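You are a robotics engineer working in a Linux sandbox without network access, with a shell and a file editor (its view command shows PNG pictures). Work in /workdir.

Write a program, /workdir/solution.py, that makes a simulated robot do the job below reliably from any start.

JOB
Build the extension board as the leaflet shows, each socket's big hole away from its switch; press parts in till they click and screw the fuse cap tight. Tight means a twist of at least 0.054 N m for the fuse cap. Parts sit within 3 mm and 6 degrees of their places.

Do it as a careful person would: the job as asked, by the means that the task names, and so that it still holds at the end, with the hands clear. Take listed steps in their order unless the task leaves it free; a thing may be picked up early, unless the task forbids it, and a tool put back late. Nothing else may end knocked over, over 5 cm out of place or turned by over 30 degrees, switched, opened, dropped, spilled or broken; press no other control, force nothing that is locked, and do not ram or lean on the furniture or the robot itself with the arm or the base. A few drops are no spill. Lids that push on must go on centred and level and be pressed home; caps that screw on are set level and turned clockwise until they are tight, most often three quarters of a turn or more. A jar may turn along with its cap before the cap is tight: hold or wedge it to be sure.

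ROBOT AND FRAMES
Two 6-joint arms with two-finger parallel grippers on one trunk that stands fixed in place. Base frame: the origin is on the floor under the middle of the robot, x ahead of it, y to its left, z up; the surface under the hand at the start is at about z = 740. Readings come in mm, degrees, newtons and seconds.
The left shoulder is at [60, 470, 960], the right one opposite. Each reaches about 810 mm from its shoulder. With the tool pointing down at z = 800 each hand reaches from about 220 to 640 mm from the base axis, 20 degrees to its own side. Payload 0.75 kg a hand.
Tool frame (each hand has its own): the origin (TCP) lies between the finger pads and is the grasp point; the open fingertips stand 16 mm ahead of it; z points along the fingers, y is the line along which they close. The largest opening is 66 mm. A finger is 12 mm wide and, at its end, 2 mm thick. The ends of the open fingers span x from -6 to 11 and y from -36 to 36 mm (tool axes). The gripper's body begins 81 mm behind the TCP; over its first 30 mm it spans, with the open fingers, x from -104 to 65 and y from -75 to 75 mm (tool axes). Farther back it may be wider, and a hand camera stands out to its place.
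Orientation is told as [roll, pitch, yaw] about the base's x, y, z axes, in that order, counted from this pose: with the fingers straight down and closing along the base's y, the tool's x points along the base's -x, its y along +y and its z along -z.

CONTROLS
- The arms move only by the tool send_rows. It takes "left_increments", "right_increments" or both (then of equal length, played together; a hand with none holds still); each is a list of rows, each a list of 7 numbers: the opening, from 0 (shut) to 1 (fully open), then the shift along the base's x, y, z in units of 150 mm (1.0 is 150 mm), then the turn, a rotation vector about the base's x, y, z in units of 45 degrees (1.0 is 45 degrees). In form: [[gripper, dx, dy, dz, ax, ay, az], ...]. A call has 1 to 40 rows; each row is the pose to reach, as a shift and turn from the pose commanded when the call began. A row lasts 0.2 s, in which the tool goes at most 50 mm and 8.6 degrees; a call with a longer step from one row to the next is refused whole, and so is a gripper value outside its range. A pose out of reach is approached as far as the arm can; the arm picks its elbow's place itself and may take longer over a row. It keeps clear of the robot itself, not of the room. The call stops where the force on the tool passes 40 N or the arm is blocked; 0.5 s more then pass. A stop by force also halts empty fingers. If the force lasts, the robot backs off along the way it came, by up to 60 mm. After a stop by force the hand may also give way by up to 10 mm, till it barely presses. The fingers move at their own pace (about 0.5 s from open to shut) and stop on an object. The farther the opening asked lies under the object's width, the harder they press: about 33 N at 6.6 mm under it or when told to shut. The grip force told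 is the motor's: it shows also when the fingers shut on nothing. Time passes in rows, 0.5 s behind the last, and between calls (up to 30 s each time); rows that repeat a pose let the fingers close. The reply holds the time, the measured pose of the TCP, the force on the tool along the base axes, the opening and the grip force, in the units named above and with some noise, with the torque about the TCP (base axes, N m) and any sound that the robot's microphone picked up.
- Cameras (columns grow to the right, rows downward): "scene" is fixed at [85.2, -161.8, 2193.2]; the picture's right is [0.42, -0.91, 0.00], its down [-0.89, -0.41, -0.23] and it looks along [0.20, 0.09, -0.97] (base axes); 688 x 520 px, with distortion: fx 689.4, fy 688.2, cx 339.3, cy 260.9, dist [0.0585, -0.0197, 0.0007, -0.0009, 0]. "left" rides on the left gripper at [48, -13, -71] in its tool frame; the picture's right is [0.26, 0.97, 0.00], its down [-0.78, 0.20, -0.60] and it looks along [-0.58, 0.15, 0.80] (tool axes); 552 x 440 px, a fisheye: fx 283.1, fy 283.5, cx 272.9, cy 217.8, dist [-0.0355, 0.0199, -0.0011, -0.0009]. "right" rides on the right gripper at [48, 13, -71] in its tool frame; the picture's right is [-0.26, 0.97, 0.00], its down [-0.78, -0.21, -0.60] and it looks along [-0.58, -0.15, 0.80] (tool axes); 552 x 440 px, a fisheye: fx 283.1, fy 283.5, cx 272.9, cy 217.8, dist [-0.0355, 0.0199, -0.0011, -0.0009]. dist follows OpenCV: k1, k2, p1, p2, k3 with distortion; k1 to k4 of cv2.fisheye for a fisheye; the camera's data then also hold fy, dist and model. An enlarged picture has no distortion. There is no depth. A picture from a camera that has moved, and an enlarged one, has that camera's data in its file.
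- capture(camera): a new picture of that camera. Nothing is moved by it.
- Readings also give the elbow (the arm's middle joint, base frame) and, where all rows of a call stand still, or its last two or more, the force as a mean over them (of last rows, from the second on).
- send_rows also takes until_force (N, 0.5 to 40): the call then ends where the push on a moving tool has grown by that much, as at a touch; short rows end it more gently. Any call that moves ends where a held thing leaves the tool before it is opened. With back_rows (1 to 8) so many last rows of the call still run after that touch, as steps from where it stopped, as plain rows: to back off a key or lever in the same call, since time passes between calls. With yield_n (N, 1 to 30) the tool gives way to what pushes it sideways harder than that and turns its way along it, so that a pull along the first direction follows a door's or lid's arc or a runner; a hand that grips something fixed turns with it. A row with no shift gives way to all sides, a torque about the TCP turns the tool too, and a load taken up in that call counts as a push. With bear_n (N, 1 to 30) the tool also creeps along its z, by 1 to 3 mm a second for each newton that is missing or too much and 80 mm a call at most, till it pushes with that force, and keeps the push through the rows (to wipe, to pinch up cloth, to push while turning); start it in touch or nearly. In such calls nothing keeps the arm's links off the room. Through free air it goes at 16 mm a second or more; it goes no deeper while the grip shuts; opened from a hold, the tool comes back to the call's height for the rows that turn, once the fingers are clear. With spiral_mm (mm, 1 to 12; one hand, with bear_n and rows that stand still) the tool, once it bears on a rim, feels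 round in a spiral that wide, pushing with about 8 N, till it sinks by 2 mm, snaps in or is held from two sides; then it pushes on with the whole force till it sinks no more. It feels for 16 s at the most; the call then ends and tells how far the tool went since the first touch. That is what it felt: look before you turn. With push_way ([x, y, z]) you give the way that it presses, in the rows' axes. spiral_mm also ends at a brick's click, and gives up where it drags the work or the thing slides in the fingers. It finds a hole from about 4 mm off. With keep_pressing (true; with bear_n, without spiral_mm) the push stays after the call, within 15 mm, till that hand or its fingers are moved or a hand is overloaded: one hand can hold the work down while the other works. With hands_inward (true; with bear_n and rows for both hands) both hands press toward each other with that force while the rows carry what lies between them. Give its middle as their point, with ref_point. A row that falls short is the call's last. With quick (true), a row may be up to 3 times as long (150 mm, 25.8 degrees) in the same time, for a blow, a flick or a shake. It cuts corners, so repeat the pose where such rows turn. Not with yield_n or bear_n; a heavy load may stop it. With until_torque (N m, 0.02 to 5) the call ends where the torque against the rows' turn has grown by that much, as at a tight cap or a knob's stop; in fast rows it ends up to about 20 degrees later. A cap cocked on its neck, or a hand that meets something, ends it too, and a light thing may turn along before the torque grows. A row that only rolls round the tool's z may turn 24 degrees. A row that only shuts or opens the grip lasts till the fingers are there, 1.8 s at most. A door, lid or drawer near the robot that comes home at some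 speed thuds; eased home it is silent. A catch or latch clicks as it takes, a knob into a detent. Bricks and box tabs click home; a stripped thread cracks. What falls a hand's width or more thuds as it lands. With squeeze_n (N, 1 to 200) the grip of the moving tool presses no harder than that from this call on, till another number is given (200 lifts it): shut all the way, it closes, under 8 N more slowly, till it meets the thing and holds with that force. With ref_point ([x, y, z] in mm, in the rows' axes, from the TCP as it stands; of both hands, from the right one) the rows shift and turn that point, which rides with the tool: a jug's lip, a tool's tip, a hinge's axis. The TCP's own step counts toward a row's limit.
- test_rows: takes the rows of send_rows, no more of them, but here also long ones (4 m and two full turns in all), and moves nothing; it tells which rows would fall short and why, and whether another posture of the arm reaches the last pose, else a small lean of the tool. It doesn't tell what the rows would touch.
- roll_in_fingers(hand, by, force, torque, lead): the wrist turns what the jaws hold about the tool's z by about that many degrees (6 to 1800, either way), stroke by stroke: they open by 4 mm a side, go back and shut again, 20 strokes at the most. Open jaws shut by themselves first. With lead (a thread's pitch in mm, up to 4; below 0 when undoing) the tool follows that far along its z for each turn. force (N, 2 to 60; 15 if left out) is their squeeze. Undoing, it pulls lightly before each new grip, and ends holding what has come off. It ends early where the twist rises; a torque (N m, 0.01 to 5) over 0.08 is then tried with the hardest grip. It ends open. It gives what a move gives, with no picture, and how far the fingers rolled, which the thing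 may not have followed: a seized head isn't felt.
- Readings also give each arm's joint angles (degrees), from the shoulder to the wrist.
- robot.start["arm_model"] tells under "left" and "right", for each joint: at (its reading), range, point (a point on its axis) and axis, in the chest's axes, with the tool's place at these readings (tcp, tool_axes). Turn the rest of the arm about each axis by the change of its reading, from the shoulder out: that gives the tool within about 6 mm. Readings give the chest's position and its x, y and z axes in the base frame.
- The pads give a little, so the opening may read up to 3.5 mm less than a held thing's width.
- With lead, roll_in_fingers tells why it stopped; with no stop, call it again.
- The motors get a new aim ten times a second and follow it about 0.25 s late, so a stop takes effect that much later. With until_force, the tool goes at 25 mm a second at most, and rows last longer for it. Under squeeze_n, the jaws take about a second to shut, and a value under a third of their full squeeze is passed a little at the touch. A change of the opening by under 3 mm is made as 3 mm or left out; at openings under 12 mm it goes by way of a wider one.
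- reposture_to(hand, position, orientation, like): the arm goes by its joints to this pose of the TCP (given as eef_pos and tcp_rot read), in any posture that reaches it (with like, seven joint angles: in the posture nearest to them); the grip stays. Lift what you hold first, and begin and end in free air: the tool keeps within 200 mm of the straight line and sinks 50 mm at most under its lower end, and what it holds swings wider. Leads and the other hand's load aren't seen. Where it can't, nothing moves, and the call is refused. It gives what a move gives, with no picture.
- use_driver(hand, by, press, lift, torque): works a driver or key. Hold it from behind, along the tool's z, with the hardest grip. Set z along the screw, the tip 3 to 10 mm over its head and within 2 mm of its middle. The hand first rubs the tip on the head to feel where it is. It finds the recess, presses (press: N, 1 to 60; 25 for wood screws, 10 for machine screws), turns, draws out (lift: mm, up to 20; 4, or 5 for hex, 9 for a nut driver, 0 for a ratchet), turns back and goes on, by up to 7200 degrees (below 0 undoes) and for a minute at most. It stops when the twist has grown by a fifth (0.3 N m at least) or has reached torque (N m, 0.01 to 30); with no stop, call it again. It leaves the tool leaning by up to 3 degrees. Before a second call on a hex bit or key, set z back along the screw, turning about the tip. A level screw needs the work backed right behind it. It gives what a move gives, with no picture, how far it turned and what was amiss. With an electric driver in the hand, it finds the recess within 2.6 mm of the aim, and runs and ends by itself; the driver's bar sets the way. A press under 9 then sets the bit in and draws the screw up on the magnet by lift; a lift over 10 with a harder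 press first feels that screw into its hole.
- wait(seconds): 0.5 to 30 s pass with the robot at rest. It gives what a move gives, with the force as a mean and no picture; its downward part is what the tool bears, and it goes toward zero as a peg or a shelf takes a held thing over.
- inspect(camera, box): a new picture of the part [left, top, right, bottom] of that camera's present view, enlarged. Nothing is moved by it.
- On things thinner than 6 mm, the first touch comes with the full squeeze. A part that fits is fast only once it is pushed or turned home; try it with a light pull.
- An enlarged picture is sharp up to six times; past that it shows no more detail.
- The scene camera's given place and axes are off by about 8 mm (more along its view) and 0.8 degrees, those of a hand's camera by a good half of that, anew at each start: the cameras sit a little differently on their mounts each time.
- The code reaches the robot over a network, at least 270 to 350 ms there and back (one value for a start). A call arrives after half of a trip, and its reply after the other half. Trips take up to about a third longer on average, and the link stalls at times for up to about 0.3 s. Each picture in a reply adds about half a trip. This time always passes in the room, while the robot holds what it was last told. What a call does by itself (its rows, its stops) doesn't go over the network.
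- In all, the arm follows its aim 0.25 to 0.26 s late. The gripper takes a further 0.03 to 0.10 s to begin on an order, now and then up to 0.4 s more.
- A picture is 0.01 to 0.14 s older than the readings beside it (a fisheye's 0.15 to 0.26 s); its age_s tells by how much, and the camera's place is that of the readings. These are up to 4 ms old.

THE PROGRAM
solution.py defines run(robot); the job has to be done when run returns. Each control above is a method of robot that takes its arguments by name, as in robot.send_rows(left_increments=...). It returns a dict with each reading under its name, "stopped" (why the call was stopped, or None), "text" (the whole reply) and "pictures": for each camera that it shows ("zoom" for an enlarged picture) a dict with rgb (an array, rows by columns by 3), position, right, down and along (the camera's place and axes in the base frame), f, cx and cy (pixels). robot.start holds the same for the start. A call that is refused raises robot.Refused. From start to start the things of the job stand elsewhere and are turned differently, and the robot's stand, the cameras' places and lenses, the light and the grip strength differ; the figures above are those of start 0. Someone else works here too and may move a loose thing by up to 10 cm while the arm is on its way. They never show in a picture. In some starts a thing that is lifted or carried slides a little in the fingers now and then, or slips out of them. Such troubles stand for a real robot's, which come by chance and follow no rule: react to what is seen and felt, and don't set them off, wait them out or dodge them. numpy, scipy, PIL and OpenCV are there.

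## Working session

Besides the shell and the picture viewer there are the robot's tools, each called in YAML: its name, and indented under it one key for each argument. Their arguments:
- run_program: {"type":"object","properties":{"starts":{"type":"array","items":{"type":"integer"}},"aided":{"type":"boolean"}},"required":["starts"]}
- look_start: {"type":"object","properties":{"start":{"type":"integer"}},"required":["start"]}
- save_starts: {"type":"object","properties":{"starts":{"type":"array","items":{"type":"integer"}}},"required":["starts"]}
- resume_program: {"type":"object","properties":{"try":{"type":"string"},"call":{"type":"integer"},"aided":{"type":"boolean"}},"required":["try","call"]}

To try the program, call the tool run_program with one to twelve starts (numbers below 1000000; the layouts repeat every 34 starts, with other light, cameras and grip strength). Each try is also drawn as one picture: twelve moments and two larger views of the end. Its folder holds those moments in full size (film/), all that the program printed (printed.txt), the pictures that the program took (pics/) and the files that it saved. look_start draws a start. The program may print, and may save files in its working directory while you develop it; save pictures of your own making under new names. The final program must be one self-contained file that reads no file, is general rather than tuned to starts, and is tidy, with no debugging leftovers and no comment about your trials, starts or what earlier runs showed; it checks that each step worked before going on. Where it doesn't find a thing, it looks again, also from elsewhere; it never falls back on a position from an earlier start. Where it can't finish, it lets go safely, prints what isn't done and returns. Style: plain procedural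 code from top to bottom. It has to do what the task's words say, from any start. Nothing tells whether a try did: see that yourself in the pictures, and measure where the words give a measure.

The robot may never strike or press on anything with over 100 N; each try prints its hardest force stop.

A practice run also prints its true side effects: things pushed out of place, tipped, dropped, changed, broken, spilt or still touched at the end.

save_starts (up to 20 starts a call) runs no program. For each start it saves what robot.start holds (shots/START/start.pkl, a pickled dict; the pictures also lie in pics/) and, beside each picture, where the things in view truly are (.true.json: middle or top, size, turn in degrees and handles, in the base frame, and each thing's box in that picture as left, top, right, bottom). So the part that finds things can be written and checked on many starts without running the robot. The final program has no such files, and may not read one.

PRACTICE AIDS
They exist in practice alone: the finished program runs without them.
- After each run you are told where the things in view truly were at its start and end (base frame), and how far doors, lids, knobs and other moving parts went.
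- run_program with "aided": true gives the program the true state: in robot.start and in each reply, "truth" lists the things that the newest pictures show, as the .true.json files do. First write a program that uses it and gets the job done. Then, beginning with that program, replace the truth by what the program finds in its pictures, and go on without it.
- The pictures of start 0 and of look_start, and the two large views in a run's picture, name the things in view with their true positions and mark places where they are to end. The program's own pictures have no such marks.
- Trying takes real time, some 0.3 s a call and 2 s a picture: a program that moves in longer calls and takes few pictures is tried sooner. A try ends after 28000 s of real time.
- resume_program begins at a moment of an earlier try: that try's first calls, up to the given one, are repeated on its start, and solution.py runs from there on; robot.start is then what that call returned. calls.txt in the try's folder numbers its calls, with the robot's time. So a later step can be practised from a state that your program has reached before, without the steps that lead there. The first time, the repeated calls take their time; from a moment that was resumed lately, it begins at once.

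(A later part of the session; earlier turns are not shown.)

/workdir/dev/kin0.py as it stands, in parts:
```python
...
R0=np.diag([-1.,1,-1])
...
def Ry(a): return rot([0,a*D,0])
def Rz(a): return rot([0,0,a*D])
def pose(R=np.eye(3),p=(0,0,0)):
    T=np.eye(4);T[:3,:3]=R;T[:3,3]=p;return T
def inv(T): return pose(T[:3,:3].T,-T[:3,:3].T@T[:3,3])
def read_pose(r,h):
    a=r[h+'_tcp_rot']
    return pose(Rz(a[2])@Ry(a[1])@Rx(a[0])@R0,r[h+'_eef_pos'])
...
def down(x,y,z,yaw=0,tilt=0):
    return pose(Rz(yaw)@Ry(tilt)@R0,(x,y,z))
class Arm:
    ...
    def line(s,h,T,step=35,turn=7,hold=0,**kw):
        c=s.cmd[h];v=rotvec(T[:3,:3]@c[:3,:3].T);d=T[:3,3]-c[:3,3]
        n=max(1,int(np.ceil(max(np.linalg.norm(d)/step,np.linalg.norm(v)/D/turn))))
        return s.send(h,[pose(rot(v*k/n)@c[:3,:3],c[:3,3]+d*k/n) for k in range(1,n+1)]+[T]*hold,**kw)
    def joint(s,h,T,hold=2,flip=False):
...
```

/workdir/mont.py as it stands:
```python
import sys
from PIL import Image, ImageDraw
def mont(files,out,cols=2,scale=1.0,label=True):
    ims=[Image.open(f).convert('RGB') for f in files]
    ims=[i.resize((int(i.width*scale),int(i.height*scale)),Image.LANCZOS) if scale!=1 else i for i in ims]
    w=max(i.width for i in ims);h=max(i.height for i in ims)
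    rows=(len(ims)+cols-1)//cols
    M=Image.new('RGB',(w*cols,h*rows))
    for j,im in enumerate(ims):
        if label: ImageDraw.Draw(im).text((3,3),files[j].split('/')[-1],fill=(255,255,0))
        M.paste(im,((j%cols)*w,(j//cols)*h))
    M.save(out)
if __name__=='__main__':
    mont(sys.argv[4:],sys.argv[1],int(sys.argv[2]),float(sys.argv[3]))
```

View /workdir/v/a.png

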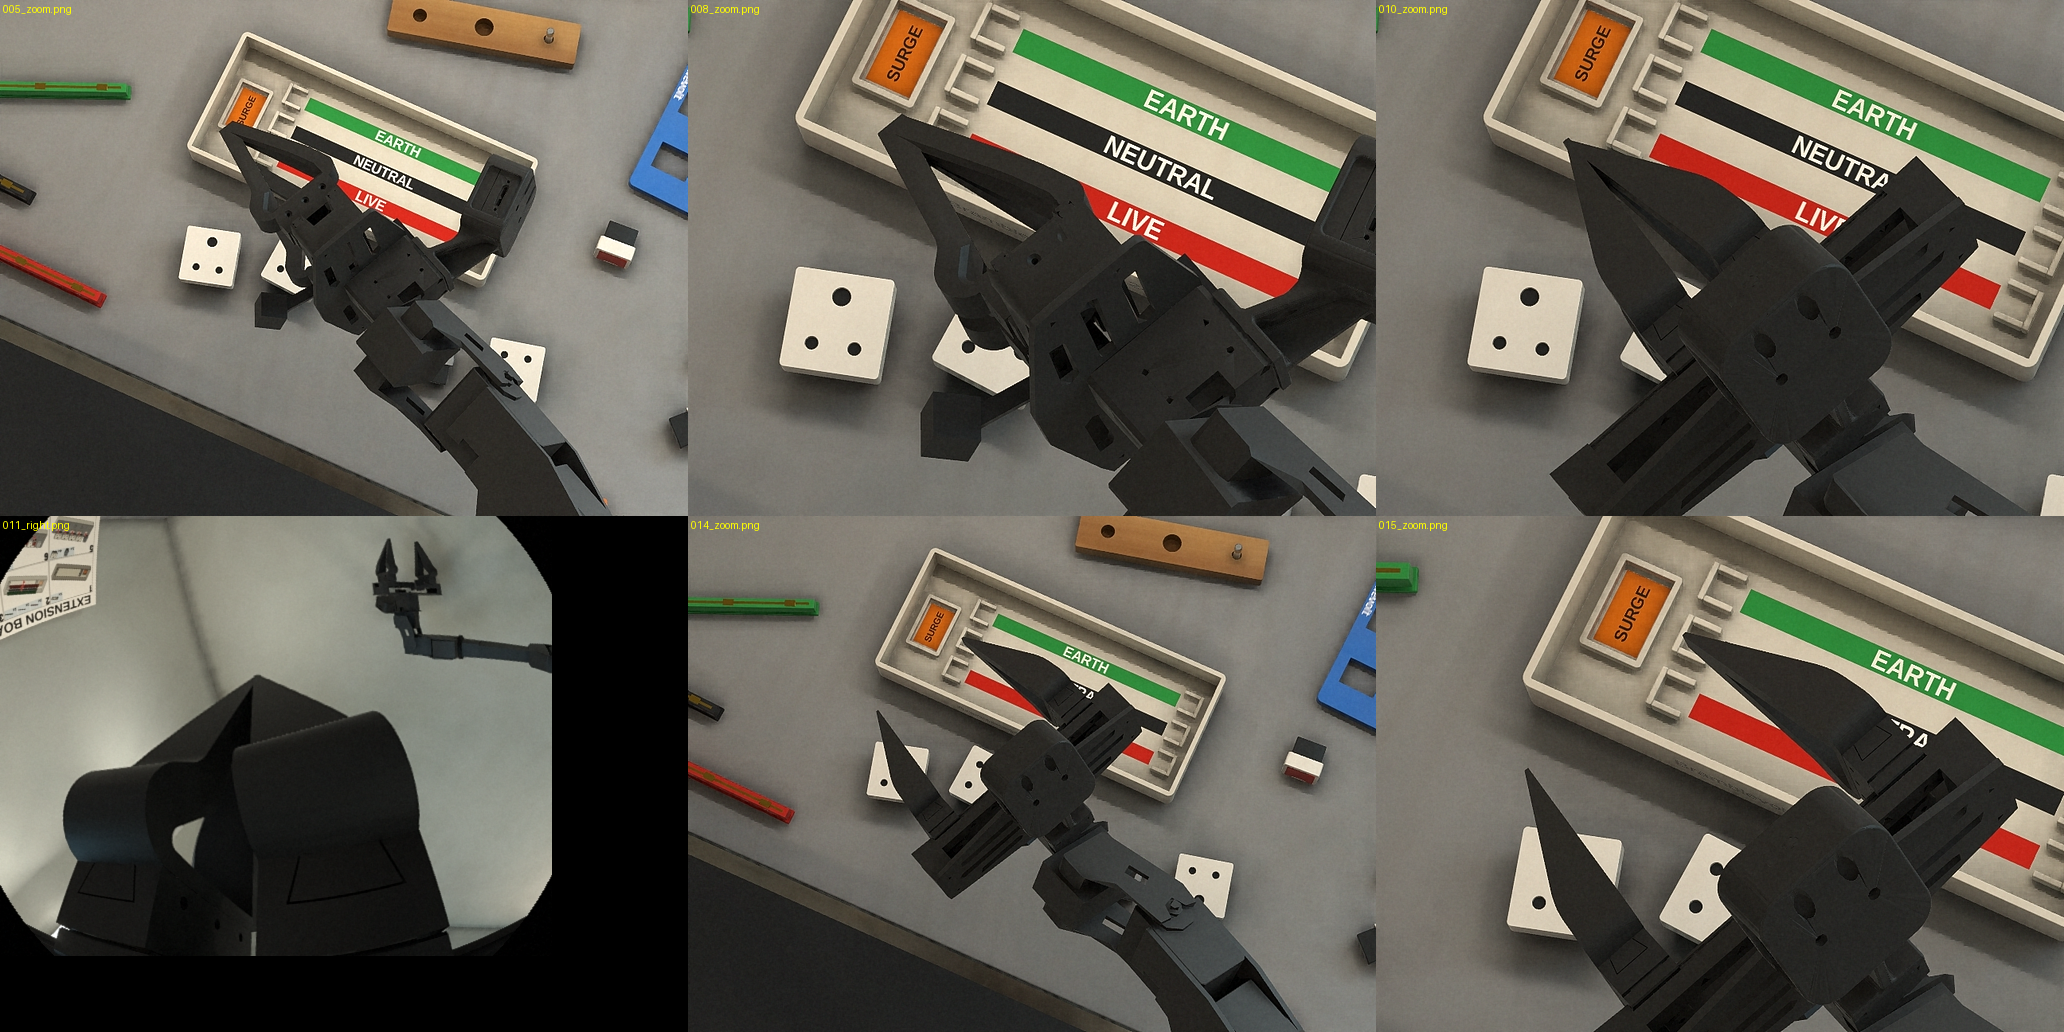

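```bash
cd /workdir; cat > dev/util.py <<'EOF'
import json,cv2,numpy as np
from PIL import Image
def load(f):
    p=json.load(open(f[:-4]+'.json'));p={k:(np.array(v) if isinstance(v,list) else v) for k,v in p.items()}
    p['rgb']=np.array(Image.open(f).convert('RGB'));return p
def proj(p,P):
    X=(np.asarray(P,float)-p['position'])@np.array([p['right'],p['down'],p['along']]).T
    return np.stack([p['f']*X[...,0]/X[...,2]+p['cx'],p['f']*X[...,1]/X[...,2]+p['cy']],-1)
def rect(p,o,a,b,ra,rb,s,grid=10,gamma=1.0):
    A,B=np.meshgrid(np.arange(ra[0],ra[1],1/s),np.arange(rb[0],rb[1],1/s))
    uv=proj(p,np.array(o)+A[...,None]*np.array(a)+B[...,None]*np.array(b)).astype(np.float32)
    im=cv2.remap(p['rgb'],uv[...,0],uv[...,1],cv2.INTER_CUBIC)
    im=(255*(im/255.)**gamma).astype(np.uint8)
    if grid:
        ov=im.copy()
        for x in range(int(np.ceil(ra[0]/grid))*grid,ra[1],grid):
            cv2.line(ov,(int((x-ra[0])*s),0),(int((x-ra[0])*s),9999),(0,255,255),1);cv2.putText(im,str(x),(int((x-ra[0])*s),10),0,.3,(255,255,0))
        for y in range(int(np.ceil(rb[0]/grid))*grid,rb[1],grid):
            cv2.line(ov,(0,int((y-rb[0])*s)),(9999,int((y-rb[0])*s)),(0,255,255),1);cv2.putText(im,str(y),(0,int((y-rb[0])*s)),0,.3,(255,255,0))
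        im=cv2.addWeighted(im,.75,ov,.25,0)
    return im
EOF
python3 -c "
import sys;sys.path.insert(0,'dev')
from kin0 import *;from util import *
import pickle
L=pickle.load(open('runs/005_start0/log.pkl','rb'))
T=read_pose(L[2][2],'right');p=load('runs/005_start0/pics/005_zoom.png')
a=rect(p,T[:3,3],T[:3,0],T[:3,2],(-130,90),(-230,40),3.5,gamma=.55)
T=read_pose(L[5][2],'right');p=load('runs/005_start0/pics/014_zoom.png')
b=rect(p,T[:3,3],T[:3,1],T[:3,2],(-100,100),(-230,40),3.5,gamma=.55)
Image.fromarray(np.hstack([a,b])).save('v/a.png')
"; P=runs/005_start0/pics; python3 mont.py v/b.png 3 1 $P/026_*.png $P/028_*.png $P/030_*.png $P/033_*.png $P/035_*.png $P/037_*.png
```

```text
(no output)
```

View /workdir/v/a.png

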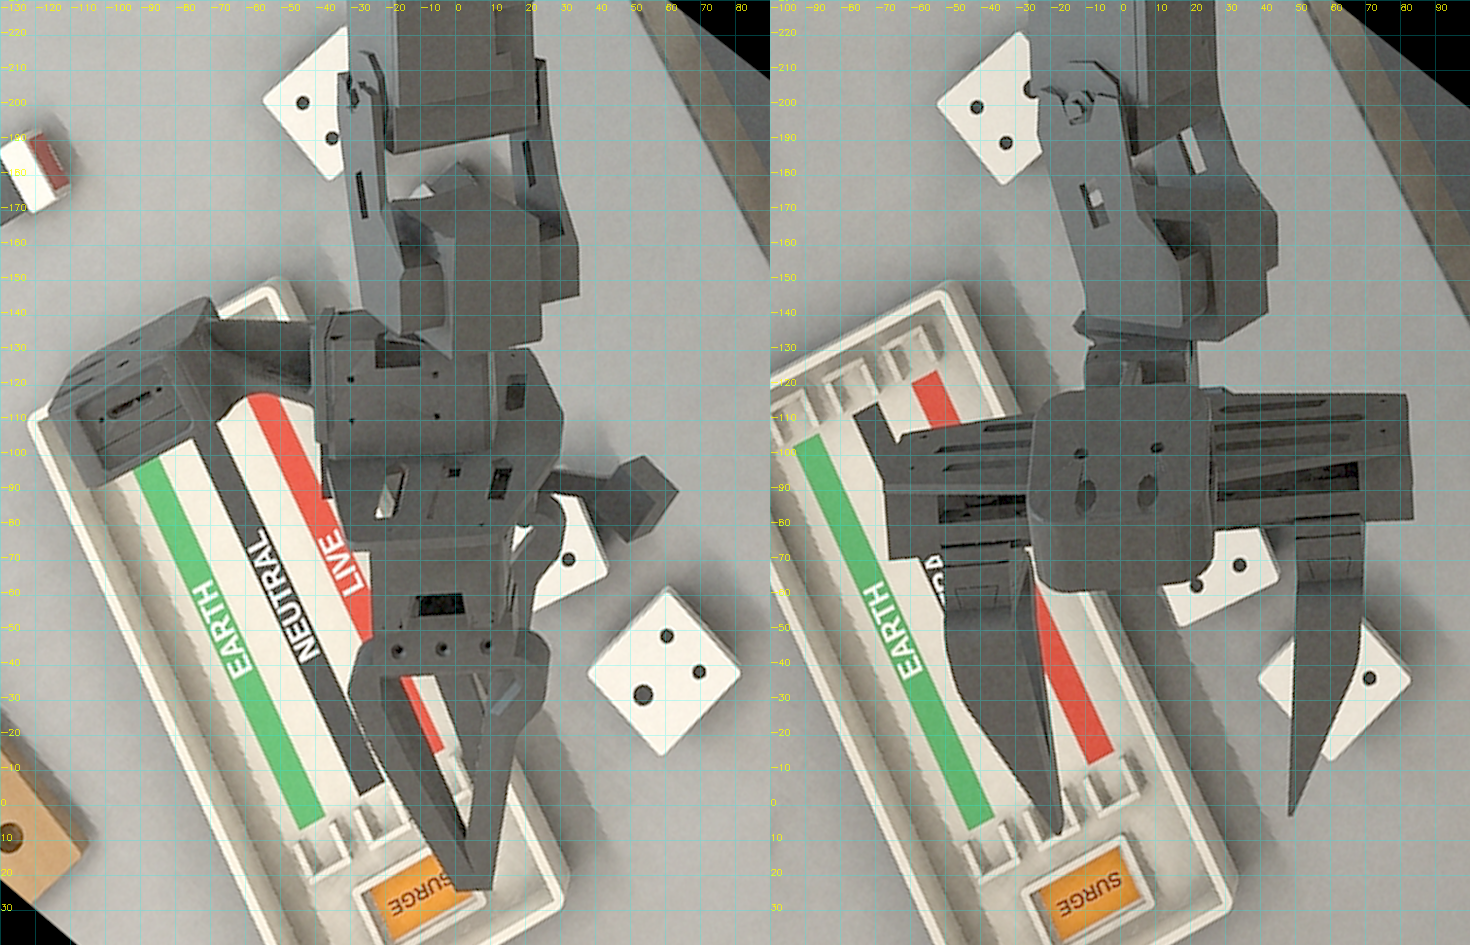

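View /workdir/v/b.png

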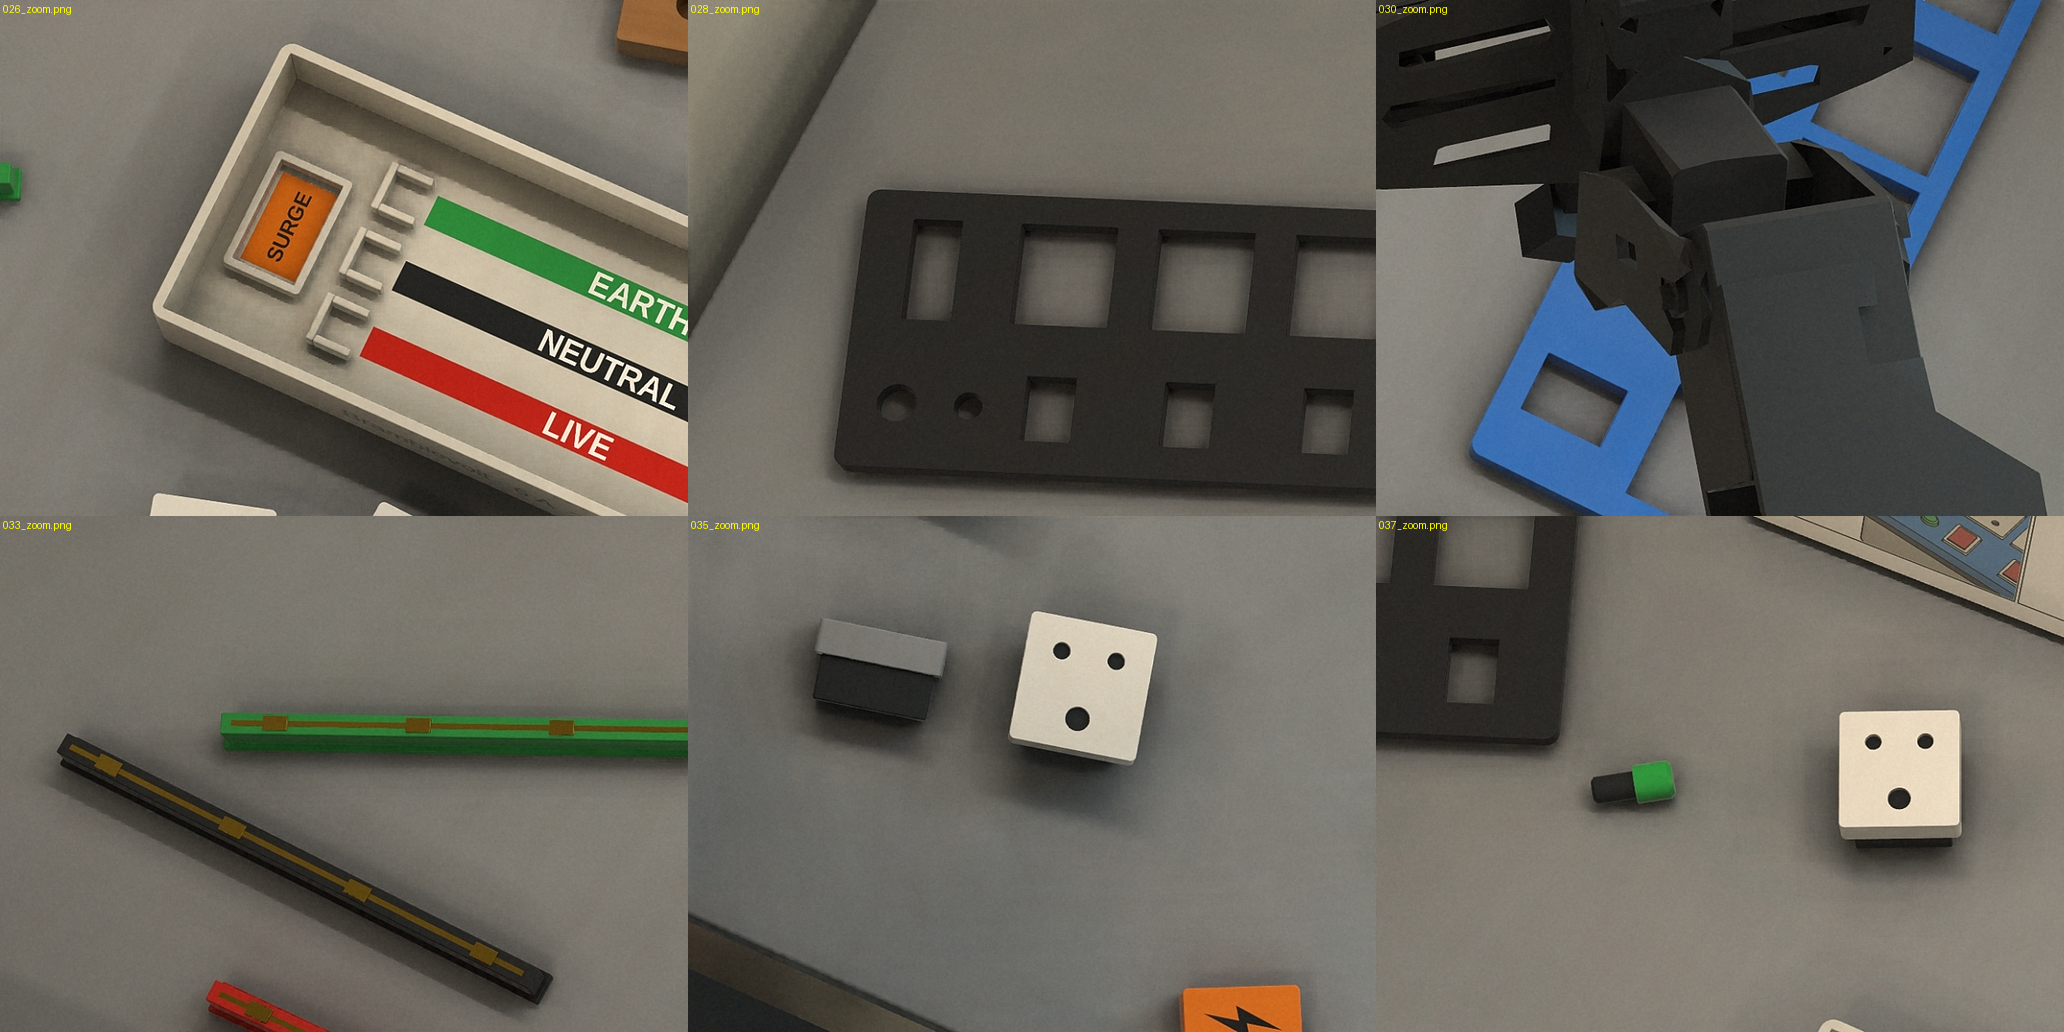

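```bash
cd /workdir; cat >> dev/kin0.py <<'EOF'
def hand_cam(robot,h):
    c=robot.start['pictures'][h]
    return inv(read_pose(robot.start,h))@pose(np.array([c['right'],c['down'],c['along']]).T,c['position'])
def hand_zoom(robot,A,h,P,w):
    import cv2
    c=robot.start['pictures'][h];C=inv(read_pose(A.r,h)@hand_cam(robot,h))
    X=C[:3,:3]@np.array(P,float)+C[:3,3]
    K=np.array([[c['f'],0,c['cx']],[0,c['fy'],c['cy']],[0,0,1]])
    u,v=cv2.fisheye.projectPoints(X.reshape(1,1,3),np.zeros(3),np.zeros(3),K,np.array(c['dist'],float))[0].ravel()
    u=np.clip(u,w/2,552-w/2);v=np.clip(v,w*.4,440-w*.4)
    return robot.inspect(camera=h,box=[int(u-w/2),int(v-w*.4),int(u+w/2),int(v+w*.4)])
EOF
cat > dev/e3.py <<'EOF'
import pickle,time
def run(robot):
    A=Arm(robot);rec=[]
    def view(h,P,yaw,tilt,d,w,name,side=0):
        R=Rz(yaw)@Ry(tilt)@R0
        T=pose(R,np.array(P)-R@[side,0,d])
        A.joint(h,pose(R,T[:3,3]+[0,0,40]),hold=0)
        A.line(h,T,step=15,hold=4)
        r=hand_zoom(robot,A,h,P,w)
        rec.append((name,h,read_pose(A.r,h),A.cmd[h],r['pictures']['zoom']))
        A.line(h,pose(R,T[:3,3]+[0,0,50]))
    h='right'
    A.joint('left',down(250,560,1050,60))
    for P,yaw,tilt,d,w,name in [((387,-382,751),20,0,50,170,'sw'),((387,-382,751),70,0,50,170,'sw'),((387,-382,751),-60,0,50,170,'sw'),
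        ((410,-285,750),20,0,50,170,'holder'),((410,-285,750),-60,0,50,170,'holder'),((410,-285,750),120,0,50,170,'holder'),
        ((475,-350,750),20,0,50,170,'cap'),((475,-350,750),20,-35,60,170,'cap'),
        ((303,-91,751),20,0,50,200,'ch'),((303,-91,751),-70,0,50,200,'ch'),((303,-91,751),150,0,50,200,'ch'),
        ((325,-158,754),20,-30,60,220,'sock'),((325,-158,754),60,-30,60,220,'sock'),((242,-253,748),20,-20,50,200,'surge'),
        ((596,-76,760),40,-35,60,220,'fuse'),((560,-290,745),20,-25,70,330,'cover'),((620,-230,745),20,-35,70,330,'cover'),
        ((438,-60,745),60,-20,70,300,'shell'),((438,-60,745),20,-20,70,300,'shell')]:
        view(h,P,yaw,tilt,d,w,name)
    A.joint(h,down(250,-560,1050,-60))
    h='left'
    for P,yaw,tilt,d,w,name in [((438,120,745),-60,-20,70,300,'shell'),((438,120,745),-20,-20,70,300,'shell'),((438,120,745),-90,-10,70,300,'shell'),
        ((556,267,747),-20,-10,50,170,'lamp'),((556,267,747),-90,-10,50,170,'lamp'),
        ((247,182,748),90,0,50,200,'rail'),((247,182,748),-20,-20,60,200,'rail'),((247,362,748),-90,-20,60,200,'rail'),
        ((530,530,746),0,-20,70,300,'frame'),((600,350,746),-30,-35,70,300,'frame'),((560,440,746),0,-45,70,300,'frame')]:
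        view(h,P,yaw,tilt,d,w,name)
    pickle.dump(rec,open('rec.pkl','wb'))
    pickle.dump(A.log,open('log.pkl','wb'))
EOF
cat dev/kin0.py dev/e3.py > solution.py
```

```text
(no output)
```

run_program:
  starts: [0]

```text
start 0: the program ran to its end; ended at 216 s after 122 calls; force stops 0; side effects: none; picture: runs/006_start0/film.png
truly, at the start (base frame, mm): board shell middle [438.0, 24.0, 757.0], turned -91.0 degrees; earth rail middle [377.0, 322.0, 748.0], turned -67.0 degrees; neutral rail middle [305.0, 364.0, 748.0], turned 87.0 degrees; live rail middle [247.0, 272.0, 748.0], turned 89.0 degrees; surge guard middle [242.0, -253.0, 748.0], turned 26.0 degrees; grid frame middle [564.0, 444.0, 746.0], turned -69.0 degrees; socket module middle [594.0, 174.0, 754.0], turned 115.0 degrees; switch module middle [458.0, -195.0, 751.0], turned 3.0 degrees; socket module middle [311.0, 103.0, 754.0], turned -75.0 degrees; switch module middle [285.0, -402.0, 751.0], turned 12.0 degrees; socket module middle [333.0, 35.0, 754.0], turned 176.0 degrees; switch module middle [342.0, -306.0, 751.0], turned 134.0 degrees; socket module middle [325.0, -158.0, 754.0], turned 103.0 degrees; switch module middle [387.0, -382.0, 751.0], turned -23.0 degrees; charging module middle [303.0, -91.0, 751.0], turned -168.0 degrees; pilot lamp middle [556.0, 267.0, 747.0], turned 33.0 degrees
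truly, at the end (base frame, mm): board shell middle [438.0, 24.0, 757.0], turned -91.0 degrees; earth rail middle [377.0, 322.0, 748.0], turned -67.0 degrees; neutral rail middle [305.0, 364.0, 748.0], turned 87.0 degrees; live rail middle [247.0, 272.0, 748.0], turned 89.0 degrees; surge guard middle [242.0, -253.0, 748.0], turned 26.0 degrees; grid frame middle [564.0, 444.0, 746.0], turned -69.0 degrees; socket module middle [594.0, 174.0, 754.0], turned 115.0 degrees; switch module middle [458.0, -195.0, 751.0], turned 3.0 degrees; socket module middle [311.0, 103.0, 754.0], turned -75.0 degrees; switch module middle [285.0, -402.0, 751.0], turned 12.0 degrees; socket module middle [333.0, 35.0, 754.0], turned 176.0 degrees; switch module middle [342.0, -306.0, 751.0], turned 134.0 degrees; socket module middle [325.0, -158.0, 754.0], turned 103.0 degrees; switch module middle [387.0, -382.0, 751.0], turned -23.0 degrees; charging module middle [303.0, -91.0, 751.0], turned -168.0 degrees; pilot lamp middle [556.0, 267.0, 747.0], turned 33.0 degrees
```

```bash
cd /workdir; F=($(ls runs/006_start0/pics/*zoom.png)); python3 mont.py v/a.png 4 0.9 ${F[@]:0:12}; python3 mont.py v/b.png 4 0.9 ${F[@]:12:12}; python3 mont.py v/c.png 3 1 ${F[@]:24:6}
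```

```text
(no output)
```

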